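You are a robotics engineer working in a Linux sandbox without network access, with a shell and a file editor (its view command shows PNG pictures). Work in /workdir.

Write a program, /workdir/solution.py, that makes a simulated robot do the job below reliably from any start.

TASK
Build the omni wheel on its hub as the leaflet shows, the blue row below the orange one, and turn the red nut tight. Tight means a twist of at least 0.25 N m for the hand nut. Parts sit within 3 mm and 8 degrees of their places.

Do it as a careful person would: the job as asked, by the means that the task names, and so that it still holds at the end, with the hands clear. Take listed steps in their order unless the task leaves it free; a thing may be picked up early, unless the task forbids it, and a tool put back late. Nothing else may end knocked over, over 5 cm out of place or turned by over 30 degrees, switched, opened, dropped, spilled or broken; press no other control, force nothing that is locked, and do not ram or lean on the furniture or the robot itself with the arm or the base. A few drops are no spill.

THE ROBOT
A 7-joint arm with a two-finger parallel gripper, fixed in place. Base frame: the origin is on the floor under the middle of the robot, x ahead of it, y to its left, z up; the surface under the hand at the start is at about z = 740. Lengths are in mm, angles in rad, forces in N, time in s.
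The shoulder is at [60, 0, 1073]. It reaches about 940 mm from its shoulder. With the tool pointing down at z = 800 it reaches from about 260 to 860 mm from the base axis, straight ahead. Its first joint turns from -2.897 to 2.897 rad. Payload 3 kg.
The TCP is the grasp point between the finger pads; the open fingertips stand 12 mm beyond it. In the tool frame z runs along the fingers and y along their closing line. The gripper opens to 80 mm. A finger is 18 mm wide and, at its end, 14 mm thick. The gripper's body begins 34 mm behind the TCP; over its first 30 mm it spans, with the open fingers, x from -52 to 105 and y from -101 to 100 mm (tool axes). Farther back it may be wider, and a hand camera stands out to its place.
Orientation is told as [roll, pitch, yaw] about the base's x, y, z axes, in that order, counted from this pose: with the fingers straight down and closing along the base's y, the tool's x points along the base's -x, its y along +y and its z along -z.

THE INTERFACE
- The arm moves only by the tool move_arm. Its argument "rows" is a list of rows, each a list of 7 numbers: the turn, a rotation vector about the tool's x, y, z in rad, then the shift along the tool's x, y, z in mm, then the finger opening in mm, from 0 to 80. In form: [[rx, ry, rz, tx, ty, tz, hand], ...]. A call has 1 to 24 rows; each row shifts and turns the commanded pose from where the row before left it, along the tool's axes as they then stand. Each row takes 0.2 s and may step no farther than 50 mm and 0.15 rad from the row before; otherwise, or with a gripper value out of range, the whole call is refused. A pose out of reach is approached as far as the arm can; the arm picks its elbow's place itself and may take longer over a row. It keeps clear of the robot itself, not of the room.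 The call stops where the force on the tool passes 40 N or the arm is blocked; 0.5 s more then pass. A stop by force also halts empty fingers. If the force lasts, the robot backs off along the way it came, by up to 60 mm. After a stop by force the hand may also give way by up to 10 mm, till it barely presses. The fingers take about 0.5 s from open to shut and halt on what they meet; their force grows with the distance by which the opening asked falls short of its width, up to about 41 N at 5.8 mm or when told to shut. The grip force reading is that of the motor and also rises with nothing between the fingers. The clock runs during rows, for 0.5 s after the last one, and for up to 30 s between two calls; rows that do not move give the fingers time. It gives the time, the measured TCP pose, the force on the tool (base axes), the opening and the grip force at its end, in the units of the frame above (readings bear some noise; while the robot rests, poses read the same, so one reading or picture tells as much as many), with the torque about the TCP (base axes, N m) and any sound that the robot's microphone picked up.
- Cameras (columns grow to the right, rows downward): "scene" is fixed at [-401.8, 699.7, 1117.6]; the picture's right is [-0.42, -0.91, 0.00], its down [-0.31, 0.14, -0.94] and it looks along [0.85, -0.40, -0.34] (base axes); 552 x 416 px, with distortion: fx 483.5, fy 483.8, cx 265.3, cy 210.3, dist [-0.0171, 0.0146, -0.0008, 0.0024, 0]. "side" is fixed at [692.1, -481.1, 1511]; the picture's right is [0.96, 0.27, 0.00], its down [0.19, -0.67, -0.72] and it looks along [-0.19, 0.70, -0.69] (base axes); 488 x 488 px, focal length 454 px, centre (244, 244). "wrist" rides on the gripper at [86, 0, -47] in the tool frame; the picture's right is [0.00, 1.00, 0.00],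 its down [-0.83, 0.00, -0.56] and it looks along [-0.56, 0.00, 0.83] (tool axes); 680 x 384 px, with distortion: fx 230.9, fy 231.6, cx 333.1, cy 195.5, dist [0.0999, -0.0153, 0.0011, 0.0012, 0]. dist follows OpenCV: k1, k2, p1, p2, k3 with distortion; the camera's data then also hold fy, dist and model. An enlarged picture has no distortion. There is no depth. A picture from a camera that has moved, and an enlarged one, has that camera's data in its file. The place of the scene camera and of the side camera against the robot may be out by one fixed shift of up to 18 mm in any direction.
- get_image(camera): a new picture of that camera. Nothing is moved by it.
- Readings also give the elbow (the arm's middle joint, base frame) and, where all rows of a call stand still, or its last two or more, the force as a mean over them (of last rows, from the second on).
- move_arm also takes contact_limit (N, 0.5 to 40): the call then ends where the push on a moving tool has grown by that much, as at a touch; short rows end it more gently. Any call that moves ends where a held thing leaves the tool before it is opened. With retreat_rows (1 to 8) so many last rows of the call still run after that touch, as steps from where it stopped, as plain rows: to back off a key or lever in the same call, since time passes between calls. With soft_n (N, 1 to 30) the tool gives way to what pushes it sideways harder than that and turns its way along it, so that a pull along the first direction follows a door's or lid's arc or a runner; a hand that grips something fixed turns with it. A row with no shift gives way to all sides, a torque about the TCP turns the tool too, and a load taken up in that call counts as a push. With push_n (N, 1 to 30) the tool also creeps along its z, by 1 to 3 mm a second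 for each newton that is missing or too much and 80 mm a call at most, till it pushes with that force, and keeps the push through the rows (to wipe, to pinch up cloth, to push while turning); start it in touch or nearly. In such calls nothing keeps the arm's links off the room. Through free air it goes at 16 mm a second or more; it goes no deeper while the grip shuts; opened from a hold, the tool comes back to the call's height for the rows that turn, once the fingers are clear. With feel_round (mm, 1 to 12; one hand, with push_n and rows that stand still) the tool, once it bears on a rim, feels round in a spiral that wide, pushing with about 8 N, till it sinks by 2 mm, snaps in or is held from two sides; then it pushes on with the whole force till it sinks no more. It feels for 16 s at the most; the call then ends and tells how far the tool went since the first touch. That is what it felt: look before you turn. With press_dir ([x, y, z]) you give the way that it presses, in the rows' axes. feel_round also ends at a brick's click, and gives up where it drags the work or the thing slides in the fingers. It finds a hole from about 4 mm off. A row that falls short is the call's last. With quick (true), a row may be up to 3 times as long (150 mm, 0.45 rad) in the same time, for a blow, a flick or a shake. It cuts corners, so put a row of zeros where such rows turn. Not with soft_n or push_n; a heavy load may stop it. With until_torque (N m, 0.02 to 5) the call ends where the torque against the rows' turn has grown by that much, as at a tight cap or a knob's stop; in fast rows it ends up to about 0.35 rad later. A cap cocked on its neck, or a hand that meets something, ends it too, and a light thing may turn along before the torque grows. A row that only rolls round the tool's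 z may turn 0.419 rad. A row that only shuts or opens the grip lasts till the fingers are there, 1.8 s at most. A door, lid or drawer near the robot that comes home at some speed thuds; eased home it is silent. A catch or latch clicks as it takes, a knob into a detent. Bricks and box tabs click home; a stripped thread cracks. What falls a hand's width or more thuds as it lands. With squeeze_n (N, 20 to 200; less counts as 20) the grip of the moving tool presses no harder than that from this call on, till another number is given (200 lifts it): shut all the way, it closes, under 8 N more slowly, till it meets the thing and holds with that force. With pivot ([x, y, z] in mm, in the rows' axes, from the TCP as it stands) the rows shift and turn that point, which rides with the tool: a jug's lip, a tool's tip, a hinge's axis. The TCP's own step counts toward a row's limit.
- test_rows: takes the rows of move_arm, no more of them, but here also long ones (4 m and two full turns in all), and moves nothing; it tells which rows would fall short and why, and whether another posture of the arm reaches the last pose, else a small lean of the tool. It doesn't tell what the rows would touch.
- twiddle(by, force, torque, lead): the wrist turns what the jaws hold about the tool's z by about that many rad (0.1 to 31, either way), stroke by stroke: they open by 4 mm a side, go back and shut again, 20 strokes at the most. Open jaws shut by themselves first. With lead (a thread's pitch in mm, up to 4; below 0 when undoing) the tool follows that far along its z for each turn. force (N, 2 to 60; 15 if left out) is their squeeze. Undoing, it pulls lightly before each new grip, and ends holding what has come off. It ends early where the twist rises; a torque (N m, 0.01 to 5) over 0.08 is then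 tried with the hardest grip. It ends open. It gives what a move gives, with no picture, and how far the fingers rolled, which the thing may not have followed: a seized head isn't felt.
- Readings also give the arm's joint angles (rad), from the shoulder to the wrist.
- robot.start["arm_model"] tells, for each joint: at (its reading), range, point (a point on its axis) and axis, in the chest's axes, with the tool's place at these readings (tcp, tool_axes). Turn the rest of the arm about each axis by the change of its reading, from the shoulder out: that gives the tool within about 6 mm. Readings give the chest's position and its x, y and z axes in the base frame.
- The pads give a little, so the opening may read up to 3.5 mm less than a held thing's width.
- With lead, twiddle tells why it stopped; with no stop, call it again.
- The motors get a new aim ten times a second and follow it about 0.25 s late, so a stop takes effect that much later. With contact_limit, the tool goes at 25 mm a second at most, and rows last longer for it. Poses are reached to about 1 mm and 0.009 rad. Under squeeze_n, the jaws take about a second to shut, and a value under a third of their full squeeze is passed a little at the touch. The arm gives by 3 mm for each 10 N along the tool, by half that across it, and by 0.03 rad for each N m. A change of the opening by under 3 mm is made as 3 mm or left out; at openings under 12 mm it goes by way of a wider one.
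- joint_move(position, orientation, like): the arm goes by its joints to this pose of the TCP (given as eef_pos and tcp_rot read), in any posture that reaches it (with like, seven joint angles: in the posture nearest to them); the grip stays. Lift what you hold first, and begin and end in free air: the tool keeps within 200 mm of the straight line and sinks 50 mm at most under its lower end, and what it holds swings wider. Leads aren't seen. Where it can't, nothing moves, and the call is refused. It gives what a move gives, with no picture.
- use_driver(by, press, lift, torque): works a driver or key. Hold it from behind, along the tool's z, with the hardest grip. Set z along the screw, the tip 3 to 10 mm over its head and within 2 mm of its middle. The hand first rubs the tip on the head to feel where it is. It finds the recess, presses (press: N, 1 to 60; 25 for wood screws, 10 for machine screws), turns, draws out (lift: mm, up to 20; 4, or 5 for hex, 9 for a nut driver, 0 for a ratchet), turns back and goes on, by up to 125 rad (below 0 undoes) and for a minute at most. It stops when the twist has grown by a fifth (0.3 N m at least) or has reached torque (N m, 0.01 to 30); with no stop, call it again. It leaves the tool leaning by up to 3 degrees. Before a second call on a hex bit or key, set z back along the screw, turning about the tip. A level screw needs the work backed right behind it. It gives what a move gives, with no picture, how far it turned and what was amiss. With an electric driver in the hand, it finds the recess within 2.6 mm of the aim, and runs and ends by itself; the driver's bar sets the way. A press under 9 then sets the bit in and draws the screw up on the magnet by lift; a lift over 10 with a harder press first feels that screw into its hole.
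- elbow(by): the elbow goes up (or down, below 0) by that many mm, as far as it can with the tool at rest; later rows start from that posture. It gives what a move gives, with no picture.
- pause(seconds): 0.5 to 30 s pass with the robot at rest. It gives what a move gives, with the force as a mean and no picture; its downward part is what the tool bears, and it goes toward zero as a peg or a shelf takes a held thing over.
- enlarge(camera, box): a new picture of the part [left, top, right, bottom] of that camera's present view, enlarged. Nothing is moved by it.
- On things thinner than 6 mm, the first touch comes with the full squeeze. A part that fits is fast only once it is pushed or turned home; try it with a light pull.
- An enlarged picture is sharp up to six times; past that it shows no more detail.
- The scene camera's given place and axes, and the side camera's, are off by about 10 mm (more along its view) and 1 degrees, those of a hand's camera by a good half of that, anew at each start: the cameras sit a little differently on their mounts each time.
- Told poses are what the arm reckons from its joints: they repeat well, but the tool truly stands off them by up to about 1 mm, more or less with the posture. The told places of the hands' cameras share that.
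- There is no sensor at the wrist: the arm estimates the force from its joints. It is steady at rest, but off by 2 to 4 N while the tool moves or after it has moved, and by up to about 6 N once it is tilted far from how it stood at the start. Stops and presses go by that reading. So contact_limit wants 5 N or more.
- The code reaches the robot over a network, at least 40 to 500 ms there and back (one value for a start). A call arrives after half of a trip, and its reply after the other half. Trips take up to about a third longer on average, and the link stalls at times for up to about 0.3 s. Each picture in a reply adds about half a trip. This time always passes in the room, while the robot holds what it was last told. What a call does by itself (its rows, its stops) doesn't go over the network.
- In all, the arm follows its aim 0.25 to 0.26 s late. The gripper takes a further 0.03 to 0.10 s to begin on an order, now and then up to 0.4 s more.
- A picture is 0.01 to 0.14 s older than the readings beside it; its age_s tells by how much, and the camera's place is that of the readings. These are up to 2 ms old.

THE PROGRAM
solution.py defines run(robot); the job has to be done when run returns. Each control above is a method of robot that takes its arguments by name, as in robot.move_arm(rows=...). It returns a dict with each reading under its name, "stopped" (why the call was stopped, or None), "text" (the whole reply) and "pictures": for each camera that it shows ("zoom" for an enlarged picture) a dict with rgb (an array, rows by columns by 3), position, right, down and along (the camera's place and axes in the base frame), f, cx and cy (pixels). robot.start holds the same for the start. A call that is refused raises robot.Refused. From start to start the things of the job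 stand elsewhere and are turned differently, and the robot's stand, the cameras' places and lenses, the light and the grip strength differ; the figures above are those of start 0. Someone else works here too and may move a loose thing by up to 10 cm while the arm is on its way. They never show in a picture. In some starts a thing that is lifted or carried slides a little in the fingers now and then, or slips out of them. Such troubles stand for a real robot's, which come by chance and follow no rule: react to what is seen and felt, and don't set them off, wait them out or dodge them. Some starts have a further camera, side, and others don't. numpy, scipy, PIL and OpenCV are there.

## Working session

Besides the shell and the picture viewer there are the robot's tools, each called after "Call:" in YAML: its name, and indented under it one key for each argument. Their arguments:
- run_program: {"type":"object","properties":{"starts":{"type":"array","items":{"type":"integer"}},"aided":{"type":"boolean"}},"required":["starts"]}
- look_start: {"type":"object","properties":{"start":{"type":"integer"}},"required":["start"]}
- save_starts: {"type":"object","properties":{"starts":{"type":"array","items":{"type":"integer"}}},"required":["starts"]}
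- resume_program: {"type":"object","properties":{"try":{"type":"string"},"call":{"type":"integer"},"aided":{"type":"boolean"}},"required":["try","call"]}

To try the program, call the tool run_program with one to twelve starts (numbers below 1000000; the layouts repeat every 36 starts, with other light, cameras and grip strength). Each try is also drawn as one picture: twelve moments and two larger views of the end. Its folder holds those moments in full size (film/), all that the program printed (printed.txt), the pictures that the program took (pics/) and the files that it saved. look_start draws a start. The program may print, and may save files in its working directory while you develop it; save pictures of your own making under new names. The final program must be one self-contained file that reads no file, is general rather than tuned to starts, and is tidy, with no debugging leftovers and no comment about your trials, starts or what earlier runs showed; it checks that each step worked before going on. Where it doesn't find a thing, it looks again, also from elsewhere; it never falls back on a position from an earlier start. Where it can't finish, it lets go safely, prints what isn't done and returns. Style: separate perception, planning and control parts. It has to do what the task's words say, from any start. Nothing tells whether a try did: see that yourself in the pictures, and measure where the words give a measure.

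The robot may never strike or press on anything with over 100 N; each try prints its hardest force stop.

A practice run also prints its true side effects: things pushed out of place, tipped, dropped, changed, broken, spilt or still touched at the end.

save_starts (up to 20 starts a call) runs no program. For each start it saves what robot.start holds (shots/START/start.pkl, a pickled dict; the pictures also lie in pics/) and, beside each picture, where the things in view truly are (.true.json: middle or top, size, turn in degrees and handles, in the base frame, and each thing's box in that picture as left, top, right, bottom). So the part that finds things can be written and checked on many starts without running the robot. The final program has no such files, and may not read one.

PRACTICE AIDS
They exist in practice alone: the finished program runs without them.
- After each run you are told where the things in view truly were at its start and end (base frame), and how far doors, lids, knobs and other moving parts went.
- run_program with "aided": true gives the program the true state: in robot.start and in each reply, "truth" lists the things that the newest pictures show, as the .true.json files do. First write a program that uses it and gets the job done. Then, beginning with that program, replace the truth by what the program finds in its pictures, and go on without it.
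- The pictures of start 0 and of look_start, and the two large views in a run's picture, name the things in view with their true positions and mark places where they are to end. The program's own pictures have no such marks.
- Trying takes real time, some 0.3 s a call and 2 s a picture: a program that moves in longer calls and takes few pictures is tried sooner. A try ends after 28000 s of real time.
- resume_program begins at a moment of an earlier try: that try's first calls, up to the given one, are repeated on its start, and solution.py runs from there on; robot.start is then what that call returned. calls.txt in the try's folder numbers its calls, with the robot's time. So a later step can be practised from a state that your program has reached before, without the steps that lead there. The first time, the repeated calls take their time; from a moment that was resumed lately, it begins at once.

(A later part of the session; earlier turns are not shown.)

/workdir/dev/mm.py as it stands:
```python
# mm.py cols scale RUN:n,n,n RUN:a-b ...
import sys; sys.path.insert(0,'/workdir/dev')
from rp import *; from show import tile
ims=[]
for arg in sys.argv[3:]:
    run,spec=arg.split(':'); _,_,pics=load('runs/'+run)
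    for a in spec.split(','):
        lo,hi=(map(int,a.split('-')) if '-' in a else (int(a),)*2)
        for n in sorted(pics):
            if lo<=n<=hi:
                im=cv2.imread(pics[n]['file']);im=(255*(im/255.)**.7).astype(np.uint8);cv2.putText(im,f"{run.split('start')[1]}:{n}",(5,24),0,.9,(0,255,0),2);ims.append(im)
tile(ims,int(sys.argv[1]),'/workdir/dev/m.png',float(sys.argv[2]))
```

Call:
run_program:
  starts: [256,259,268,278,281,284,285,286,287,263,277,280]

```text
start 256: the program ran to its end; ended at 872 s after 555 calls; force stops 0; side effects: none; picture: runs/026_start256/film.png
truly, at the start (base frame, mm): slotted carrier middle [165.0, 424.0, 747.0], turned 149.0 degrees; wheel roller middle [363.0, 285.0, 751.0], turned 89.0 degrees; wheel roller middle [422.0, 140.0, 751.0], turned 165.0 degrees; wheel roller middle [772.0, 261.0, 751.0], turned 27.0 degrees; wheel roller middle [678.0, 100.0, 751.0], turned 9.0 degrees; wheel roller middle [555.0, -3.0, 751.0], turned 115.0 degrees; wheel roller middle [832.0, 169.0, 751.0], turned -56.0 degrees; plain cover middle [31.0, 638.0, 744.0], turned -35.0 degrees; slotted carrier middle [304.0, 580.0, 747.0], turned -65.0 degrees; wheel roller middle [484.0, 85.0, 751.0], turned -21.0 degrees; wheel roller middle [523.0, 427.0, 751.0], turned 158.0 degrees; wheel roller middle [599.0, 348.0, 751.0], turned 109.0 degrees; wheel roller middle [292.0, 245.0, 751.0], turned -76.0 degrees; wheel roller middle [474.0, 497.0, 751.0], turned -126.0 degrees; wheel roller middle [697.0, 281.0, 751.0], turned -143.0 degrees; plain cover middle [164.0, 810.0, 744.0], turned -45.0 degrees
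truly, at the end (base frame, mm): slotted carrier middle [400.0, 414.0, 781.0], turned 133.0 degrees; wheel roller middle [381.0, 352.0, 785.0], turned 163.0 degrees; wheel roller middle [444.0, 366.0, 785.0], turned 43.0 degrees; wheel roller middle [385.0, 477.0, 808.0], turned 13.0 degrees; wheel roller middle [338.0, 432.0, 808.0], turned 73.0 degrees; wheel roller middle [353.0, 369.0, 808.0], turned -47.0 degrees; wheel roller middle [414.0, 351.0, 808.0], turned -167.0 degrees; plain cover middle [400.0, 414.0, 792.0], turned -107.0 degrees; slotted carrier middle [400.0, 414.0, 804.0], turned -107.0 degrees; wheel roller middle [446.0, 458.0, 808.0], turned 133.0 degrees; wheel roller middle [419.0, 476.0, 785.0], turned 163.0 degrees; wheel roller middle [337.0, 400.0, 785.0], turned 103.0 degrees; wheel roller middle [356.0, 462.0, 785.0], turned -137.0 degrees; wheel roller middle [462.0, 429.0, 785.0], turned 103.0 degrees; wheel roller middle [461.0, 395.0, 808.0], turned -107.0 degrees; plain cover middle [400.0, 414.0, 815.0], turned -107.0 degrees
[555 872s] The wheel is built and its nut is tight.

start 259: the program ran to its end; ended at 902 s after 631 calls; force stops 0; side effects: none; picture: runs/026_start259/film.png
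truly, at the start (base frame, mm): slotted carrier middle [512.0, 236.0, 747.0], turned -145.0 degrees; wheel roller middle [808.0, -187.0, 751.0], turned -177.0 degrees; wheel roller middle [641.0, -506.0, 751.0], turned -4.0 degrees; wheel roller middle [549.0, -104.0, 751.0], turned 41.0 degrees; wheel roller middle [489.0, -368.0, 751.0], turned 106.0 degrees; wheel roller middle [496.0, -285.0, 751.0], turned 110.0 degrees; wheel roller middle [677.0, -420.0, 751.0], turned -98.0 degrees; plain cover middle [599.0, 475.0, 744.0], turned -73.0 degrees; slotted carrier middle [743.0, 206.0, 747.0], turned -73.0 degrees; wheel roller middle [770.0, 58.0, 751.0], turned -19.0 degrees; wheel roller middle [565.0, 38.0, 751.0], turned -27.0 degrees; wheel roller middle [818.0, -6.0, 751.0], turned -81.0 degrees; wheel roller middle [493.0, -143.0, 751.0], turned -81.0 degrees; wheel roller middle [727.0, -176.0, 755.0], turned -172.0 degrees; wheel roller middle [808.0, -106.0, 751.0], turned -130.0 degrees; plain cover middle [793.0, 427.0, 744.0], turned -85.0 degrees
truly, at the end (base frame, mm): slotted carrier middle [675.0, 10.0, 781.0], turned -152.0 degrees; wheel roller middle [730.0, -24.0, 785.0], turned -122.0 degrees; wheel roller middle [705.0, -47.0, 808.0], turned 27.0 degrees; wheel roller middle [619.0, 44.0, 785.0], turned 58.0 degrees; wheel roller middle [645.0, 68.0, 808.0], turned -152.0 degrees; wheel roller middle [711.0, 65.0, 808.0], turned 147.0 degrees; wheel roller middle [610.0, 13.0, 808.0], turned -93.0 degrees; plain cover middle [675.0, 10.0, 792.0], turned -92.0 degrees; slotted carrier middle [675.0, 10.0, 804.0], turned -93.0 degrees; wheel roller middle [740.0, 7.0, 808.0], turned -93.0 degrees; wheel roller middle [732.0, 41.0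, 785.0], turned -61.0 degrees; wheel roller middle [640.0, -44.0, 808.0], turned -33.0 degrees; wheel roller middle [673.0, -55.0, 785.0], turned -2.0 degrees; wheel roller middle [618.0, -22.0, 785.0], turned 118.0 degrees; wheel roller middle [676.0, 75.0, 785.0], turned -2.0 degrees; plain cover middle [675.0, 10.0, 815.0], turned -93.0 degrees
[631 902s] The wheel is built and its nut is tight.

start 268: the program ran to its end; ended at 997 s after 599 calls; force stops 0; side effects: none; picture: runs/026_start268/film.png
truly, at the start (base frame, mm): slotted carrier middle [339.0, 137.0, 747.0], turned -154.0 degrees; wheel roller middle [492.0, -441.0, 751.0], turned 119.0 degrees; wheel roller middle [536.0, -553.0, 751.0], turned 88.0 degrees; wheel roller middle [336.0, -440.0, 751.0], turned 1.0 degrees; wheel roller middle [668.0, -309.0, 751.0], turned -147.0 degrees; wheel roller middle [287.0, -15.0, 751.0], turned -30.0 degrees; wheel roller middle [403.0, -466.0, 751.0], turned 89.0 degrees; plain cover middle [336.0, 397.0, 744.0], turned 159.0 degrees; slotted carrier middle [553.0, 151.0, 747.0], turned -103.0 degrees; wheel roller middle [302.0, -319.0, 751.0], turned 69.0 degrees; wheel roller middle [305.0, -224.0, 751.0], turned -105.0 degrees; wheel roller middle [358.0, -46.0, 751.0], turned -180.0 degrees; wheel roller middle [425.0, -138.0, 751.0], turned 4.0 degrees; wheel roller middle [351.0, -124.0, 751.0], turned 49.0 degrees; wheel roller middle [605.0, -121.0, 751.0], turned -66.0 degrees; plain cover middle [537.0, 367.0, 744.0], turned -89.0 degrees
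truly, at the end (base frame, mm): slotted carrier middle [475.0, -40.0, 781.0], turned 149.0 degrees; wheel roller middle [509.0, 16.0, 808.0], turned 149.0 degrees; wheel roller middle [442.0, -95.0, 808.0], turned 149.0 degrees; wheel roller middle [444.0, 17.0, 808.0], turned 29.0 degrees; wheel roller middle [506.0, -96.0, 808.0], turned -151.0 degrees; wheel roller middle [477.0, 25.0, 785.0], turned -1.0 degrees; wheel roller middle [411.0, -39.0, 808.0], turned 89.0 degrees; plain cover middle [475.0, -40.0, 792.0], turned 89.0 degrees; slotted carrier middle [475.0, -40.0, 804.0], turned -151.0 degrees; wheel roller middle [540.0, -40.0, 808.0], turned 89.0 degrees; wheel roller middle [419.0, -72.0, 785.0], turned 119.0 degrees; wheel roller middle [531.0, -72.0, 785.0], turned -121.0 degrees; wheel roller middle [475.0, -104.0, 785.0], turned -1.0 degrees; wheel roller middle [532.0, -8.0, 785.0], turned 118.0 degrees; wheel roller middle [420.0, -6.0, 785.0], turned 59.0 degrees; plain cover middle [475.0, -40.0, 815.0], turned -151.0 degrees
[599 997s] The wheel is built and its nut is tight.

start 278: the program ran to its end; ended at 947 s after 738 calls; force stops 0; side effects: none; picture: runs/026_start278/film.png
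truly, at the start (base frame, mm): slotted carrier middle [202.0, 359.0, 747.0], turned -39.0 degrees; wheel roller middle [376.0, 234.0, 751.0], turned -12.0 degrees; wheel roller middle [516.0, 451.0, 751.0], turned 34.0 degrees; wheel roller middle [484.0, 385.0, 751.0], turned -118.0 degrees; wheel roller middle [337.0, 139.0, 751.0], turned 1.0 degrees; wheel roller middle [290.0, 228.0, 751.0], turned 14.0 degrees; wheel roller middle [402.0, 40.0, 751.0], turned -2.0 degrees; plain cover middle [45.0, 567.0, 744.0], turned 103.0 degrees; slotted carrier middle [382.0, 485.0, 747.0], turned -126.0 degrees; wheel roller middle [607.0, -83.0, 751.0], turned -170.0 degrees; wheel roller middle [697.0, 76.0, 751.0], turned 172.0 degrees; wheel roller middle [502.0, -25.0, 751.0], turned 86.0 degrees; wheel roller middle [549.0, 183.0, 755.0], turned 37.0 degrees; wheel roller middle [411.0, 179.0, 751.0], turned -145.0 degrees; wheel roller middle [736.0, 35.0, 751.0], turned 37.0 degrees; plain cover middle [278.0, 731.0, 744.0], turned -10.0 degrees
truly, at the end (base frame, mm): slotted carrier middle [435.0, 308.0, 781.0], turned -45.0 degrees; wheel roller middle [374.0, 328.0, 808.0], turned -107.0 degrees; wheel roller middle [452.0, 371.0, 785.0], turned -15.0 degrees; wheel roller middle [481.0, 263.0, 785.0], turned -135.0 degrees; wheel roller middle [373.0, 291.0, 785.0], turned 105.0 degrees; wheel roller middle [390.0, 354.0, 785.0], turned 45.0 degrees; wheel roller middle [419.0, 244.0, 785.0], turned -15.0 degrees; plain cover middle [435.0, 308.0, 792.0], turned 75.0 degrees; slotted carrier middle [435.0, 308.0, 804.0], turned -167.0 degrees; wheel roller middle [450.0, 245.0, 808.0], turned -167.0 degrees; wheel roller middle [421.0, 371.0,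 808.0], turned -166.0 degrees; wheel roller middle [482.0, 353.0, 808.0], turned 133.0 degrees; wheel roller middle [497.0, 290.0, 808.0], turned 73.0 degrees; wheel roller middle [497.0, 325.0, 785.0], turned -75.0 degrees; wheel roller middle [388.0, 263.0, 808.0], turned 133.0 degrees; plain cover middle [435.0, 308.0, 815.0], turned -47.0 degrees
[246 318s] Trying again: the roller doesn't go into its slots.
[738 947s] The wheel is built and its nut is tight.

start 281: the program ran to its end; ended at 448 s after 326 calls; force stops 0; side effects: none; picture: runs/026_start281/film.png
truly, at the start (base frame, mm): slotted carrier middle [405.0, 255.0, 747.0], turned 39.0 degrees; wheel roller middle [725.0, -51.0, 751.0], turned -151.0 degrees; wheel roller middle [684.0, 381.0, 751.0], turned -67.0 degrees; wheel roller middle [682.0, 16.0, 751.0], turned -135.0 degrees; wheel roller middle [879.0, 232.0, 751.0], turned 117.0 degrees; wheel roller middle [880.0, 32.0, 751.0], turned -60.0 degrees; wheel roller middle [589.0, 435.0, 751.0], turned -95.0 degrees; plain cover middle [207.0, 583.0, 744.0], turned -45.0 degrees; slotted carrier middle [446.0, 509.0, 747.0], turned -26.0 degrees; wheel roller middle [689.0, 221.0, 755.0], turned 50.0 degrees; wheel roller middle [853.0, 158.0, 751.0], turned 108.0 degrees; wheel roller middle [608.0, -7.0, 751.0], turned -60.0 degrees; wheel roller middle [502.0, 121.0, 751.0], turned 141.0 degrees; wheel roller middle [610.0, 348.0, 751.0], turned 52.0 degrees; wheel roller middle [783.0, 282.0, 751.0], turned 161.0 degrees; plain cover middle [385.0, 761.0, 744.0], turned 161.0 degrees
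truly, at the end (base frame, mm): slotted carrier middle [507.0, 389.0, 788.0], turned 17.0 degrees; wheel roller middle [725.0, -51.0, 751.0], turned -151.0 degrees; wheel roller middle [691.0, 337.0, 751.0], turned -44.0 degrees; wheel roller middle [682.0, 16.0, 751.0], turned -135.0 degrees; wheel roller middle [879.0, 232.0, 751.0], turned 117.0 degrees; wheel roller middle [880.0, 32.0, 751.0], turned -60.0 degrees; wheel roller middle [569.0, 408.0, 792.0], turned -73.0 degrees; plain cover middle [207.0, 583.0, 744.0], turned -45.0 degrees; slotted carrier middle [446.0, 509.0, 747.0], turned -26.0 degrees; wheel roller middle [690.0, 222.0, 755.0], turned 49.0 degrees; wheel roller middle [853.0, 158.0, 751.0], turned 108.0 degrees; wheel roller middle [608.0, -7.0, 751.0], turned -60.0 degrees; wheel roller middle [331.0, 396.0, 751.0], turned -136.0 degrees; wheel roller middle [351.0, 616.0, 751.0], turned 90.0 degrees; wheel roller middle [783.0, 282.0, 751.0], turned 161.0 degrees; plain cover middle [385.0, 761.0, 744.0], turned 161.0 degrees
Trying again: the carrier doesn't lie in its place.
[278 385s] Trying again: the carrier doesn't lie in its place.
[287 397s] Trying again: the carrier doesn't lie in its place.
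[296 409s] Trying again: the carrier doesn't lie in its place.
[305 420s] Trying again: the carrier doesn't lie in its place.
[314 432s] Trying again: the carrier doesn't lie in its place.
[323 444s] Trying again: the carrier doesn't lie in its place.
[326 447s] Stopped at the blue row's rollers: it went wrong too often.

start 284: the program ran to its end; ended at 767 s after 538 calls; force stops 0; side effects: none; picture: runs/026_start284/film.png
truly, at the start (base frame, mm): slotted carrier middle [291.0, 365.0, 747.0], turned -50.0 degrees; wheel roller middle [443.0, 98.0, 751.0], turned -36.0 degrees; wheel roller middle [849.0, 205.0, 751.0], turned 113.0 degrees; wheel roller middle [860.0, 56.0, 751.0], turned 61.0 degrees; wheel roller middle [566.0, 350.0, 751.0], turned 112.0 degrees; wheel roller middle [689.0, -66.0, 751.0], turned -104.0 degrees; wheel roller middle [556.0, 209.0, 751.0], turned -101.0 degrees; plain cover middle [152.0, 520.0, 744.0], turned -108.0 degrees; slotted carrier middle [462.0, 456.0, 747.0], turned -58.0 degrees; wheel roller middle [648.0, 351.0, 751.0], turned 50.0 degrees; wheel roller middle [471.0, 158.0, 751.0], turned 62.0 degrees; wheel roller middle [504.0, 9.0, 751.0], turned -48.0 degrees; wheel roller middle [388.0, 258.0, 751.0], turned -54.0 degrees; wheel roller middle [865.0, -46.0, 751.0], turned 65.0 degrees; wheel roller middle [743.0, 264.0, 751.0], turned 43.0 degrees; plain cover middle [403.0, 749.0, 744.0], turned 63.0 degrees
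truly, at the end (base frame, mm): slotted carrier middle [506.0, 308.0, 781.0], turned -108.0 degrees; wheel roller middle [442.0, 295.0, 785.0], turned 102.0 degrees; wheel roller middle [444.0, 327.0, 808.0], turned -108.0 degrees; wheel roller middle [519.0, 245.0, 808.0], turned -168.0 degrees; wheel roller middle [491.0, 371.0, 808.0], turned 13.0 degrees; wheel roller middle [458.0, 264.0, 808.0], turned -47.0 degrees; wheel roller middle [550.0, 260.0, 785.0], turned -138.0 degrees; plain cover middle [506.0, 308.0, 792.0], turned -168.0 degrees; slotted carrier middle [506.0, 308.0, 804.0], turned -48.0 degrees; wheel roller middle [525.0, 369.0, 785.0], turned 162.0 degrees; wheel roller middle [463.0, 356.0, 785.0], turned 42.0 degrees; wheel roller middle [553.0, 351.0, 808.0], turned 132.0 degrees; wheel roller middle [569.0, 321.0, 785.0], turned -78.0 degrees; wheel roller middle [567.0, 288.0, 808.0], turned 72.0 degrees; wheel roller middle [486.0, 246.0, 785.0], turned 162.0 degrees; plain cover middle [506.0, 308.0, 815.0], turned 12.0 degrees
[538 767s] The wheel is built and its nut is tight.

start 285: the program ran to its end; ended at 892 s after 623 calls; force stops 0; side effects: none; picture: runs/026_start285/film.png
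truly, at the start (base frame, mm): slotted carrier middle [211.0, 373.0, 747.0], turned 63.0 degrees; wheel roller middle [751.0, 149.0, 751.0], turned -55.0 degrees; wheel roller middle [514.0, 52.0, 751.0], turned -4.0 degrees; wheel roller middle [358.0, 290.0, 751.0], turned -130.0 degrees; wheel roller middle [504.0, 470.0, 751.0], turned 57.0 degrees; wheel roller middle [671.0, 117.0, 751.0], turned 132.0 degrees; wheel roller middle [789.0, 277.0, 751.0], turned 142.0 degrees; plain cover middle [50.0, 553.0, 744.0], turned 2.0 degrees; slotted carrier middle [293.0, 587.0, 747.0], turned -46.0 degrees; wheel roller middle [637.0, 375.0, 751.0], turned -137.0 degrees; wheel roller middle [572.0, 407.0, 751.0], turned -68.0 degrees; wheel roller middle [748.0, 366.0, 751.0], turned -83.0 degrees; wheel roller middle [723.0, 51.0, 751.0], turned -160.0 degrees; wheel roller middle [720.0, 316.0, 751.0], turned 123.0 degrees; wheel roller middle [367.0, 164.0, 751.0], turned 20.0 degrees; plain cover middle [163.0, 786.0, 744.0], turned 48.0 degrees
truly, at the end (base frame, mm): slotted carrier middle [400.0, 414.0, 781.0], turned 73.0 degrees; wheel roller middle [414.0, 350.0, 808.0], turned 13.0 degrees; wheel roller middle [386.0, 477.0, 808.0], turned 12.0 degrees; wheel roller middle [419.0, 476.0, 785.0], turned 163.0 degrees; wheel roller middle [463.0, 429.0, 785.0], turned 103.0 degrees; wheel roller middle [338.0, 433.0, 808.0], turned 73.0 degrees; wheel roller middle [352.0, 370.0, 808.0], turned -47.0 degrees; plain cover middle [399.0, 414.0, 792.0], turned -47.0 degrees; slotted carrier middle [399.0, 414.0, 804.0], turned -47.0 degrees; wheel roller middle [336.0, 399.0, 785.0], turned -77.0 degrees; wheel roller middle [355.0, 461.0, 785.0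], turned 43.0 degrees; wheel roller middle [448.0, 458.0, 808.0], turned -48.0 degrees; wheel roller middle [461.0, 394.0, 808.0], turned -107.0 degrees; wheel roller middle [444.0, 367.0, 785.0], turned -137.0 degrees; wheel roller middle [381.0, 351.0, 785.0], turned -17.0 degrees; plain cover middle [400.0, 414.0, 815.0], turned 13.0 degrees
[335 440s] Trying again: a move was cut short (stopped in row 5: the held thing left the tool; the commanded pose is now the measured one).
[450 570s] Trying again: a move was cut short (stopped in row 8: the held thing left the tool; the commanded pose is now the measured one).
[623 892s] The wheel is built and its nut is tight.

start 286: the program ran to its end; ended at 775 s after 585 calls; force stops 0; side effects: none; picture: runs/026_start286/film.png
truly, at the start (base frame, mm): slotted carrier middle [135.0, 378.0, 747.0], turned 44.0 degrees; wheel roller middle [359.0, 281.0, 751.0], turned -15.0 degrees; wheel roller middle [433.0, 466.0, 751.0], turned 19.0 degrees; wheel roller middle [526.0, -32.0, 751.0], turned 11.0 degrees; wheel roller middle [612.0, 32.0, 751.0], turned 162.0 degrees; wheel roller middle [412.0, 63.0, 751.0], turned -59.0 degrees; wheel roller middle [290.0, 176.0, 751.0], turned 78.0 degrees; plain cover middle [93.0, 656.0, 744.0], turned -55.0 degrees; slotted carrier middle [245.0, 531.0, 747.0], turned -143.0 degrees; wheel roller middle [483.0, 327.0, 751.0], turned 167.0 degrees; wheel roller middle [373.0, 107.0, 751.0], turned 165.0 degrees; wheel roller middle [469.0, 426.0, 751.0], turned 31.0 degrees; wheel roller middle [712.0, 168.0, 751.0], turned 154.0 degrees; wheel roller middle [260.0, 297.0, 751.0], turned -115.0 degrees; wheel roller middle [544.0, 127.0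, 755.0], turned -124.0 degrees; plain cover middle [297.0, 770.0, 744.0], turned -99.0 degrees
truly, at the end (base frame, mm): slotted carrier middle [364.0, 378.0, 781.0], turned 14.0 degrees; wheel roller middle [408.0, 331.0, 785.0], turned 44.0 degrees; wheel roller middle [427.0, 395.0, 785.0], turned 104.0 degrees; wheel roller middle [316.0, 335.0, 808.0], turned 133.0 degrees; wheel roller middle [302.0, 398.0, 808.0], turned 73.0 degrees; wheel roller middle [411.0, 424.0, 808.0], turned -47.0 degrees; wheel roller middle [345.0, 316.0, 785.0], turned -16.0 degrees; plain cover middle [364.0, 378.0, 792.0], turned -106.0 degrees; slotted carrier middle [364.0, 378.0, 804.0], turned -167.0 degrees; wheel roller middle [319.0, 425.0, 785.0], turned -136.0 degrees; wheel roller middle [426.0, 360.0, 808.0], turned -107.0 degrees; wheel roller middle [382.0, 440.0, 785.0], turned -16.0 degrees; wheel roller middle [348.0, 442.0, 808.0], turned -166.0 degrees; wheel roller middle [300.0, 363.0, 785.0], turned -76.0 degrees; wheel roller middle [378.0, 315.0, 808.0], turned -167.0 degrees; plain cover middle [364.0, 378.0, 815.0], turned -107.0 degrees
[585 775s] The wheel is built and its nut is tight.

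start 287: the program ran to its end; ended at 804 s after 609 calls; force stops 0; side effects: none; picture: runs/026_start287/film.png
truly, at the start (base frame, mm): slotted carrier middle [169.0, 403.0, 747.0], turned -47.0 degrees; wheel roller middle [293.0, 325.0, 751.0], turned 60.0 degrees; wheel roller middle [374.0, 163.0, 751.0], turned -119.0 degrees; wheel roller middle [605.0, 329.0, 751.0], turned 31.0 degrees; wheel roller middle [414.0, 83.0, 751.0], turned -75.0 degrees; wheel roller middle [327.0, 268.0, 751.0], turned -17.0 degrees; wheel roller middle [709.0, -62.0, 751.0], turned 153.0 degrees; plain cover middle [28.0, 534.0, 744.0], turned 147.0 degrees; slotted carrier middle [294.0, 547.0, 747.0], turned -43.0 degrees; wheel roller middle [240.0, 278.0, 751.0], turned -26.0 degrees; wheel roller middle [413.0, 498.0, 751.0], turned 14.0 degrees; wheel roller middle [688.0, 84.0, 751.0], turned -110.0 degrees; wheel roller middle [399.0, 240.0, 751.0], turned -101.0 degrees; wheel roller middle [707.0, 214.0, 751.0], turned -56.0 degrees; wheel roller middle [627.0, -11.0, 751.0], turned 115.0 degrees; plain cover middle [155.0, 721.0, 744.0], turned 4.0 degrees
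truly, at the end (base frame, mm): slotted carrier middle [400.0, 343.0, 781.0], turned -46.0 degrees; wheel roller middle [462.0, 358.0, 785.0], turned 103.0 degrees; wheel roller middle [336.0, 327.0, 785.0], turned -76.0 degrees; wheel roller middle [381.0, 280.0, 785.0], turned -16.0 degrees; wheel roller middle [444.0, 296.0, 785.0], turned 44.0 degrees; wheel roller middle [418.0, 404.0, 785.0], turned 164.0 degrees; wheel roller middle [462.0, 327.0, 808.0], turned -105.0 degrees; plain cover middle [400.0, 343.0, 792.0], turned 74.0 degrees; slotted carrier middle [399.0, 343.0, 804.0], turned -45.0 degrees; wheel roller middle [445.0, 389.0, 808.0], turned -45.0 degrees; wheel roller middle [356.0, 390.0, 785.0], turned 44.0 degrees; wheel roller middle [354.0, 297.0, 808.0], turned -45.0 degrees; wheel roller middle [382.0, 405.0, 808.0], turned 15.0 degrees; wheel roller middle [337.0, 360.0, 808.0], turned -104.0 degrees; wheel roller middle [416.0, 280.0, 808.0], turned 15.0 degrees; plain cover middle [399.0, 343.0, 815.0], turned -45.0 degrees
[609 804s] The wheel is built and its nut is tight.

start 263: the program ran to its end; ended at 1177 s after 781 calls; force stops 0; side effects: none; picture: runs/026_start263/film.png
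truly, at the start (base frame, mm): slotted carrier middle [504.0, -16.0, 747.0], turned 96.0 degrees; wheel roller middle [884.0, -330.0, 751.0], turned 90.0 degrees; wheel roller middle [432.0, -353.0, 751.0], turned 108.0 degrees; wheel roller middle [738.0, -216.0, 751.0], turned 22.0 degrees; wheel roller middle [717.0, -30.0, 751.0], turned -110.0 degrees; wheel roller middle [559.0, -522.0, 751.0], turned 20.0 degrees; wheel roller middle [717.0, -363.0, 751.0], turned -165.0 degrees; plain cover middle [528.0, 388.0, 744.0], turned -23.0 degrees; slotted carrier middle [712.0, 183.0, 747.0], turned -92.0 degrees; wheel roller middle [626.0, -117.0, 752.0], turned -111.0 degrees; wheel roller middle [506.0, -217.0, 755.0], turned 47.0 degrees; wheel roller middle [708.0, -442.0, 751.0], turned -115.0 degrees; wheel roller middle [636.0, -458.0, 751.0], turned -137.0 degrees; wheel roller middle [745.0, -98.0, 751.0], turned 18.0 degrees; wheel roller middle [437.0, -240.0, 751.0], turned -1.0 degrees; plain cover middle [746.0, 396.0, 744.0], turned 149.0 degrees
truly, at the end (base frame, mm): slotted carrier middle [625.0, -40.0, 781.0], turned 91.0 degrees; wheel roller middle [657.0, -96.0, 808.0], turned 29.0 degrees; wheel roller middle [658.0, 16.0, 808.0], turned 150.0 degrees; wheel roller middle [569.0, -8.0, 785.0], turned 61.0 degrees; wheel roller middle [626.0, -105.0, 785.0], turned -180.0 degrees; wheel roller middle [591.0, -95.0, 808.0], turned -31.0 degrees; wheel roller middle [690.0, -40.0, 808.0], turned -91.0 degrees; plain cover middle [625.0, -40.0, 792.0], turned -29.0 degrees; slotted carrier middle [625.0, -40.0, 804.0], turned -91.0 degrees; wheel roller middle [624.0, 24.0, 785.0], turned -179.0 degrees; wheel roller middle [569.0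, -72.0, 785.0], turned -60.0 degrees; wheel roller middle [593.0, 16.0, 808.0], turned -151.0 degrees; wheel roller middle [560.0, -39.0, 808.0], turned -91.0 degrees; wheel roller middle [681.0, -8.0, 785.0], turned -59.0 degrees; wheel roller middle [682.0, -71.0, 785.0], turned 60.0 degrees; plain cover middle [625.0, -40.0, 815.0], turned 89.0 degrees
[270 382s] Trying again: the roller doesn't go into its slots.
[602 814s] Trying again: there is no clear way.
[616 830s] Trying again: there is no clear way.
[781 1177s] The wheel is built and its nut is tight.

start 277: the program ran to its end; ended at 1090 s after 709 calls; force stops 0; side effects: none; picture: runs/026_start277/film.png
truly, at the start (base frame, mm): slotted carrier middle [528.0, 138.0, 747.0], turned 158.0 degrees; wheel roller middle [488.0, -392.0, 751.0], turned -52.0 degrees; wheel roller middle [763.0, -488.0, 751.0], turned -31.0 degrees; wheel roller middle [574.0, -311.0, 755.0], turned 8.0 degrees; wheel roller middle [494.0, -169.0, 751.0], turned -151.0 degrees; wheel roller middle [705.0, -163.0, 751.0], turned 20.0 degrees; wheel roller middle [533.0, -229.0, 751.0], turned 18.0 degrees; plain cover middle [544.0, 399.0, 744.0], turned 51.0 degrees; slotted carrier middle [733.0, 146.0, 747.0], turned -86.0 degrees; wheel roller middle [822.0, -169.0, 751.0], turned -94.0 degrees; wheel roller middle [508.0, -32.0, 751.0], turned -11.0 degrees; wheel roller middle [799.0, -24.0, 751.0], turned 72.0 degrees; wheel roller middle [580.0, -24.0, 751.0], turned 179.0 degrees; wheel roller middle [795.0, -299.0, 751.0], turned -45.0 degrees; wheel roller middle [681.0, -97.0, 759.0], turned 176.0 degrees; plain cover middle [816.0, 346.0, 744.0], turned -79.0 degrees
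truly, at the end (base frame, mm): slotted carrier middle [675.0, -40.0, 781.0], turned 88.0 degrees; wheel roller middle [610.0, -38.0, 808.0], turned -92.0 degrees; wheel roller middle [706.0, -96.0, 808.0], turned -152.0 degrees; wheel roller middle [641.0, -95.0, 808.0], turned -31.0 degrees; wheel roller middle [618.0, -71.0, 785.0], turned -61.0 degrees; wheel roller middle [732.0, -9.0, 785.0], turned 118.0 degrees; wheel roller middle [674.0, -105.0, 785.0], turned -2.0 degrees; plain cover middle [675.0, -40.0, 792.0], turned 28.0 degrees; slotted carrier middle [675.0, -40.0, 804.0], turned -92.0 degrees; wheel roller middle [620.0, -7.0, 785.0], turned -122.0 degrees; wheel roller middle [676.0, 25.0, 785.0], turned -2.0 degrees; wheel roller middle [644.0, 17.0, 808.0], turned 28.0 degrees; wheel roller middle [731.0, -73.0, 785.0], turned -122.0 degrees; wheel roller middle [739.0, -42.0, 808.0], turned -92.0 degrees; wheel roller middle [709.0, 15.0, 808.0], turned 148.0 degrees; plain cover middle [675.0, -40.0, 815.0], turned -92.0 degrees
[709 1090s] The wheel is built and its nut is tight.

start 280: the program ran to its end; ended at 981 s after 649 calls; force stops 0; side effects: none; picture: runs/026_start280/film.png
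truly, at the start (base frame, mm): slotted carrier middle [152.0, 422.0, 747.0], turned -44.0 degrees; wheel roller middle [653.0, 46.0, 751.0], turned -75.0 degrees; wheel roller middle [343.0, 207.0, 751.0], turned 118.0 degrees; wheel roller middle [479.0, -9.0, 751.0], turned 39.0 degrees; wheel roller middle [503.0, 380.0, 751.0], turned 70.0 degrees; wheel roller middle [251.0, 245.0, 751.0], turned -92.0 degrees; wheel roller middle [421.0, 463.0, 751.0], turned -45.0 degrees; plain cover middle [-39.0, 580.0, 744.0], turned 112.0 degrees; slotted carrier middle [262.0, 646.0, 747.0], turned 48.0 degrees; wheel roller middle [271.0, 369.0, 751.0], turned -70.0 degrees; wheel roller middle [303.0, 421.0, 754.0], turned 140.0 degrees; wheel roller middle [405.0, 335.0, 759.0], turned -150.0 degrees; wheel roller middle [300.0, 290.0, 751.0], turned 145.0 degrees; wheel roller middle [731.0, 244.0, 751.0], turned 132.0 degrees; wheel roller middle [291.0, 155.0, 751.0], turned 58.0 degrees; plain cover middle [112.0, 793.0, 744.0], turned -12.0 degrees
truly, at the end (base frame, mm): slotted carrier middle [364.0, 379.0, 781.0], turned -46.0 degrees; wheel roller middle [379.0, 316.0, 808.0], turned 14.0 degrees; wheel roller middle [302.0, 362.0, 785.0], turned -76.0 degrees; wheel roller middle [318.0, 333.0, 808.0], turned 133.0 degrees; wheel roller middle [427.0, 395.0, 785.0], turned 104.0 degrees; wheel roller middle [319.0, 424.0, 785.0], turned -136.0 degrees; wheel roller middle [410.0, 333.0, 785.0], turned -136.0 degrees; plain cover middle [364.0, 378.0, 792.0], turned 74.0 degrees; slotted carrier middle [364.0, 378.0, 804.0], turned 14.0 degrees; wheel roller middle [347.0, 316.0, 785.0], turned 164.0 degrees; wheel roller middle [381.0, 441.0,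 785.0], turned -16.0 degrees; wheel roller middle [349.0, 441.0, 808.0], turned -167.0 degrees; wheel roller middle [411.0, 423.0, 808.0], turned 134.0 degrees; wheel roller middle [302.0, 396.0, 808.0], turned -106.0 degrees; wheel roller middle [426.0, 361.0, 808.0], turned 74.0 degrees; plain cover middle [364.0, 378.0, 815.0], turned -46.0 degrees
[649 981s] The wheel is built and its nut is tight.
```

```bash
cd /workdir; grep -v "^\[[0-9]* [0-9]*s\] stock" runs/026_start281/log.txt | awk '/STEP 1/{p=1} p' | cut -c1-170 | head -75
```

```text
[62 109s] STEP 1 making room round the hub cpu 35
[68 116s]  measured roller [588.6 435.5 751.5] yaw 84.9 tilt 0.3 q 0.93
[70 120s]   feel short 0.7 [588.5 436.1 757.2] [1.6, 2.0, 0.1]
[72 123s]  picked final=True gap 19.8 open 34 tilt 0 hand [0. 0. 6.] yaw 180
[75 128s]   feel short 0.9 [310.9 436.  757.4] [1.8, 0.8, 0.9]
[77 131s]  released roller [310.9 435.4 751.6] yaw 90.0 tilt 0.3 q 0.00
[86 140s]  measured roller [609.6 348.8 751.5] yaw 52.1 tilt 0.2 q 0.88
[88 144s]   feel short 0.5 [610.  349.9 757.8] [0.3, -0.2, -0.3]
[90 147s]  picked final=True gap 19.8 open 27 tilt 10 hand [1.  0.  5.9] yaw 180
[93 153s]   feel short 0.5 [351.2 617.5 758.7] [2.7, 1.0, 1.1]
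[95 156s]  released roller [351.2 616.5 752.4] yaw 90.0 tilt 0.3 q 0.00
[104 164s]  measured roller [684.2 381.1 751.7] yaw 113.0 tilt 0.2 q 0.79
[108 170s]   feel short 0.9 [685.  380.9 757.3] [0.8, 1.5, 2.4]
[110 173s]  picked final=False gap 49.0 open 62 tilt 0 hand [0. 0. 6.] yaw 90
[113 178s]   feel short 0.7 [691.6 336.8 756.9] [0.3, -0.1, 0.3]
[115 180s]  released roller [691.4 336.6 751.5] yaw 134.8 tilt 0.2 q 0.00
[118 182s] STEP 2 the blue carrier cpu 41
[124 188s]  measured blueCarrier [404.9 255.7 741.1] yaw 39.4 tilt 0.1 q 0.95
[126 192s]   feel short 0.3 [405.1 255.9 757. ] [1.0, 1.9, 1.3]
[128 195s]  picked final=True gap 57.6 open 74 tilt 0 hand [ 0.  0. 16.] yaw -150
[129 195s]   held [ 0.1  0.7 16.4] moved [0.  0.7 0.5] turn [-0.1  0.1 -0.2] q 0.81
[132 199s]   held [ 0.1  0.7 16.4] moved [ 0. -0.  0.] turn [-0.  0.  0.] q 0.81
[134 204s]   feel short 0.5 [505.7 378.3 836.6] [0.9, -0.9, 0.5]
[138 209s]   feel short 0.6 [505.5 378.5 805.4] [1.7, 0.3, -0.9]
[140 212s]  released blueCarrier [504.9 379.  789. ] yaw 15.6 tilt 0.4 q 0.00
[146 218s] ONHUB blueCarrier [505.3 379.3 774.5] yaw 15.5 tilt 0.3 q 0.92 dz 0.0 dyaw 0.4
[146 218s] STEP 3 the blue row's rollers cpu 44
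[152 226s]  measured roller [691.3 337.5 751.3] yaw 135.9 tilt 3.3 q 0.76
[154 230s]   stop: stopped in row 6: the force on the tool changed by as much as was asked; the commanded pos [690.7, 336.1, 773.5] [3.1, -0.4, 0.9] 34.2
[154 230s]   feel short 13.8 [690.7 336.1 773.5] [3.1, -0.4, 0.9]
[154 230s] Trying again: the fingers met something.
[164 242s] ONHUB blueCarrier [505.2 379.3 774.7] yaw 15.5 tilt 0.2 q 0.92 dz 0.2 dyaw -0.0
[164 242s] SEAT 0 False off [-0.9  4.5 -0. ] axle 0.8 q 0.11
[164 242s] SEAT 1 False off [0.1 3.6 0. ] axle -9.0 q 0.11
[164 242s] SEAT 2 False off [0.9 0.  0. ] axle 0.7 q 0.20
[164 242s] SEAT 3 False off [ 1.1  3.2 -0. ] axle 2.2 q 0.09
[164 242s] SEAT 4 False off [ 0.7  4.7 -0. ] axle -5.9 q 0.08
[164 242s] SEAT 5 False off [-0.8  6.7  0. ] axle -0.4 q 0.11
[164 242s] strays 
[170 251s]  measured roller [691.3 336.9 751.7] yaw 135.8 tilt 2.6 q 0.79
[172 255s]   stop: stopped in row 6: the force on the tool changed by as much as was asked; the commanded pos [691.2, 334.0, 773.4] [0.7, 0.4, 0.4] 33.0
[172 255s]   feel short 13.4 [691.2 334.  773.4] [0.7, 0.4, 0.4]
[172 255s] Trying again: the fingers met something.
[182 267s] ONHUB blueCarrier [505.  379.2 774.9] yaw 15.5 tilt 0.3 q 0.93 dz 0.4 dyaw 0.0
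[182 267s] SEAT 0 False off [-0.5 10.1  0. ] axle -6.8 q 0.13
[182 267s] SEAT 1 False off [0.2 3.6 0. ] axle -13.2 q 0.10
[182 267s] SEAT 2 False off [ 1.1 -0.2  0. ] axle 1.2 q 0.17
[182 267s] SEAT 3 False off [0.9 7.9 0. ] axle 0.8 q 0.14
[182 267s] SEAT 4 False off [1.  3.1 0. ] axle 2.0 q 0.10
[182 267s] SEAT 5 False off [ 0.6  7.5 -0. ] axle 0.2 q 0.12
[182 267s] strays 
[188 274s]  measured roller [310.5 436.3 751.4] yaw 90.0 tilt 2.5 q 0.92
[190 278s]   feel short 0.8 [309.9 436.3 757.9] [0.9, 0.4, 0.0]
[192 281s]  picked final=True gap 19.8 open 34 tilt 3 hand [0. 0. 6.] yaw 180
[193 281s]   held [1.2 0.7 5.9] moved [ 1.5  0.7 -0.6] turn [0.  1.8 0. ] q 0.99
[196 284s]   held [1.2 0.7 6. ] moved [-0.  -0.   0.1] turn [-0.   0.2 -0. ] q 0.94
[196 284s]   carrier [505.4 378.8 775.2] 15.55 q 0.90
[203 293s]   feel short 0.5 [569.8 397.8 792.6] [1.0, 0.9, -0.8]
[204 293s]   in dz 0.1 q 0.98 kin [0.1 0.3 1.1]
[206 296s]  released roller [567.7 396.2 787.1] yaw 105.6 tilt 17.0 q 0.00
[207 296s]   carrier [505.3 378.6 775.3] 16.24 q 0.94
[213 302s]  measured roller [501.7 120.9 751.5] yaw 141.0 tilt 0.1 q 0.83
[215 306s]   feel short 0.8 [501.8 120.3 758.1] [-0.4, 0.2, 0.9]
[217 309s]  picked final=True gap 19.8 open 34 tilt 0 hand [0. 0. 6.] yaw 180
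[218 309s]   held [0.9 0.7 6.5] moved [ 1.3  0.7 -0.1] turn [0.  1.3 0.1] q 0.93
[221 313s]   held [0.9 0.7 6.6] moved [ 0.  -0.   0.1] turn [ 0.   0.1 -0.1] q 0.93
[221 313s]   carrier [505.4 378.8 774.8] 16.18 q 0.91
[227 321s]   feel short 1.6 [521.6 445.3 794.7] [2.0, 3.7, 5.9]
[228 321s]   MISS dz -7.5 q 1.00 kin [-0.5 -1.   2.6]
[232 324s]   held [0.9 0.7 6.6] moved [-0.  0. -0.] turn [-0.   0.1 -0. ] q 0.92
[232 324s] Trying again: the carrier has moved.
[237 333s]   feel short 0.9 [330.8 395.7 758.5] [3.2, 0.4, -0.2]
[239 336s]  released roller [331.8 395.7 751.9] yaw -135.2 tilt 0.4 q 0.00
[251 350s] ONHUB blueCarrier [505.3 379.6 802.1] yaw 23.0 tilt 0.8 q 0.08 dz 27.6 dyaw 6.8
[251 350s] Trying again: the carrier doesn't lie in its place.
```

```bash
cd /workdir; python dev/mm.py 3 0.62 026_start281:149,152,158,221,228,232,248,251; grep -h "rack" runs/026_start281/log.txt | cut -c1-100;  grep -h "MISS\|Trying" runs/026_start*/log.txt | grep -v "lie in" | cut -c1-100
```

```text
[46 73s] rack [655.8 186.5 740.6] yaw 45.2 tilt 0.0 q 0.77
[240 350s]   MISS dz -3.2 q 0.87 kin [ 0.4 -0.4  1.4]
[250 360s]   MISS dz -2.2 q 0.92 kin [ 0.8 -0.5  3.1]
[259 370s]   MISS dz -3.3 q 0.95 kin [-1.1 -0.6  2. ]
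[269 380s]   MISS dz -2.7 q 0.95 kin [-0.3 -0.4  2.3]
[270 382s] Trying again: the roller doesn't go into its slots.
[602 814s] Trying again: there is no clear way.
[616 830s] Trying again: there is no clear way.
[224 363s]   MISS dz -2.5 q 0.95 kin [ 0.4 -0.2  2.3]
[220 334s]   MISS dz -2.3 q 0.98 kin [0.1 0.  2.4]
[230 345s]   MISS dz -5.4 q 0.98 kin [-0.2  0.8  0.4]
[216 292s]   MISS dz -3.2 q 1.00 kin [ 1.  -0.4  1.9]
[224 298s]   MISS dz -2.6 q 0.96 kin [ 0.5 -0.7  2.1]
[235 308s]   MISS dz -3.7 q 0.96 kin [-0.9  0.6  2. ]
[245 316s]   MISS dz -2.7 q 0.98 kin [ 0.6 -0.1  2.4]
[246 318s] Trying again: the roller doesn't go into its slots.
[284 362s]   MISS dz -2.8 q 0.98 kin [ 0.1 -0.1  2.9]
[293 369s]   MISS dz -2.4 q 0.98 kin [ 1.1 -0.9  2.7]
[301 376s]   MISS dz -5.6 q 0.94 kin [-0.8 -0.9  3.4]
[361 437s]   MISS dz -1.8 q 0.98 kin [ 0.2 -0.1  2.2]
[371 446s]   MISS dz -8.3 q 0.42 kin [1.4 0.1 1.8]
[405 480s]   MISS dz -6.8 q 0.91 kin [-0.2  0.4  2.3]
[415 489s]   MISS dz -6.3 q 0.96 kin [ 1.  -0.1  2.5]
[239 361s]   MISS dz -1.8 q 0.95 kin [-0.2 -0.2  2.5]
[248 370s]   MISS dz -5.1 q 0.35 kin [ 0.2 -0.9  2. ]
[154 230s] Trying again: the fingers met something.
[172 255s] Trying again: the fingers met something.
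[228 321s]   MISS dz -7.5 q 1.00 kin [-0.5 -1.   2.6]
[232 324s] Trying again: the carrier has moved.
[239 311s]   MISS dz -4.3 q 0.73 kin [-0.   0.6  1.3]
[335 440s] Trying again: a move was cut short (stopped in row 5: the held thing left the tool; the c
[450 570s] Trying again: a move was cut short (stopped in row 8: the held thing left the tool; the c
[254 305s]   MISS dz -2.2 q 0.81 kin [-0.4 -0.1  2. ]
[265 315s]   MISS dz -3.7 q 0.87 kin [ 1.3 -0.4  1.5]
```

View /workdir/dev/m.png

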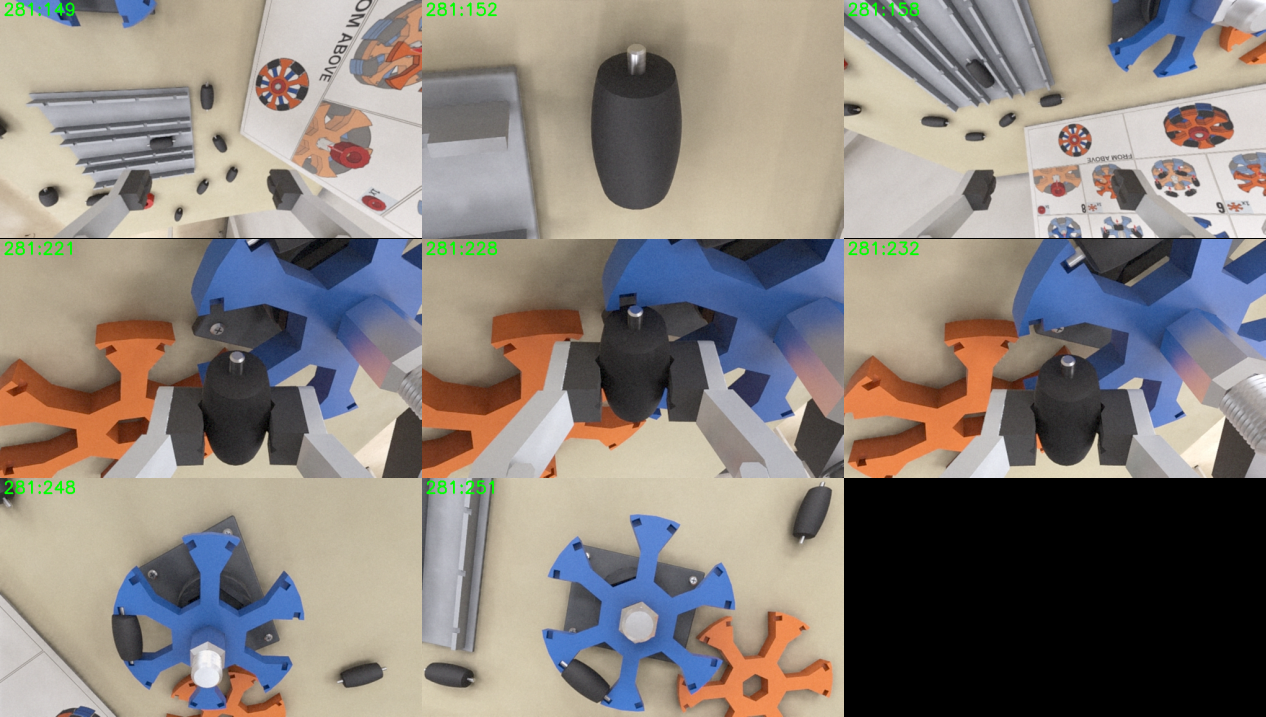

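```bash
cd /workdir; for r in 019 020 022 026; do for f in runs/${r}_start*/log.txt; do echo -n "$(basename $(dirname $f) | sed 's/_start/:/')=$(grep -c MISS $f)/$(grep -c '  in dz' $f) "; done; echo; done; grep -A3 -B3 MISS runs/026_start278/log.txt | grep -v "feel short" | cut -c1-110 | head -24; python dev/mm.py 2 1 026_start278:216,224,235,245
```

```text
019:0=2/13 019:11=0/13 019:25=0/12 019:27=2/12 019:5=5/13 019:6=0/12 
020:1=0/12 020:10=2/11 020:12=0/12 020:13=0/11 020:14=0/12 020:15=0/12 020:25=1/12 020:28=1/12 020:3=2/12 020:30=0/12 020:8=1/12 020:9=0/12 
022:17=0/12 022:18=0/12 022:19=6/12 022:20=0/12 022:21=1/12 022:23=4/12 022:24=2/12 022:31=2/12 022:38=6/12 022:46=7/12 022:47=2/11 022:49=4/12 
026:256=0/12 026:259=0/12 026:263=4/12 026:268=1/12 026:277=2/12 026:278=11/12 026:280=2/12 026:281=1/1 026:284=1/12 026:285=0/12 026:286=2/12 026:287=0/12 
[210 286s]   held [1.  0.2 5.1] moved [ 0.3  0.  -0.3] turn [-0.  -0.  -0.2] q 0.96
[210 286s]   carrier [435.4 307.4 775.4] 14.84 q 0.97
[216 292s]   MISS dz -3.2 q 1.00 kin [ 1.  -0.4  1.9]
[220 295s]   held [1.  0.2 5.1] moved [ 0.  0. -0.] turn [-0. -0.  0.] q 0.93
[220 295s]   carrier [435.6 307.7 775. ] 14.96 q 0.92
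[224 298s]   MISS dz -2.6 q 0.96 kin [ 0.5 -0.7  2.1]
[228 301s]   held [1.  0.2 5.1] moved [-0. -0. -0.] turn [0.  0.1 0. ] q 0.96
[228 301s]   carrier [435.7 307.5 775.3] 15.02 q 0.97
[235 308s]   MISS dz -3.7 q 0.96 kin [-0.9  0.6  2. ]
[239 311s]   held [1.  0.2 5.1] moved [ 0. -0.  0.] turn [-0.   0.6  0. ] q 0.96
[239 311s]   carrier [435.2 307.6 775.5] 13.86 q 0.90
[245 316s]   MISS dz -2.7 q 0.98 kin [ 0.6 -0.1  2.4]
[246 318s] Trying again: the roller doesn't go into its slots.
[253 329s]  released roller [291.7 365.8 752.2] yaw 0.3 tilt 0.3 q 0.00
--
[279 357s]   held [0.8 0.2 5.6] moved [-0.  -0.   0.1] turn [-0.   0.1  0. ] q 0.92
[279 357s]   carrier [435.4 307.8 775.4] 13.12 q 0.96
[284 362s]   MISS dz -2.8 q 0.98 kin [ 0.1 -0.1  2.9]
[288 365s]   held [0.8 0.2 5.5] moved [-0. -0. -0.] turn [-0.   0.1  0. ] q 0.93
[288 365s]   carrier [435.5 307.7 775.3] 12.56 q 0.95
[293 369s]   MISS dz -2.4 q 0.98 kin [ 1.1 -0.9  2.7]
[297 372s]   held [0.8 0.2 5.5] moved [ 0.  0. -0.] turn [-0.   0.2  0. ] q 0.93
[297 372s]   carrier [435.5 307.9 775.2] 12.82 q 0.96
[301 376s]   MISS dz -5.6 q 0.94 kin [-0.8 -0.9  3.4]
```

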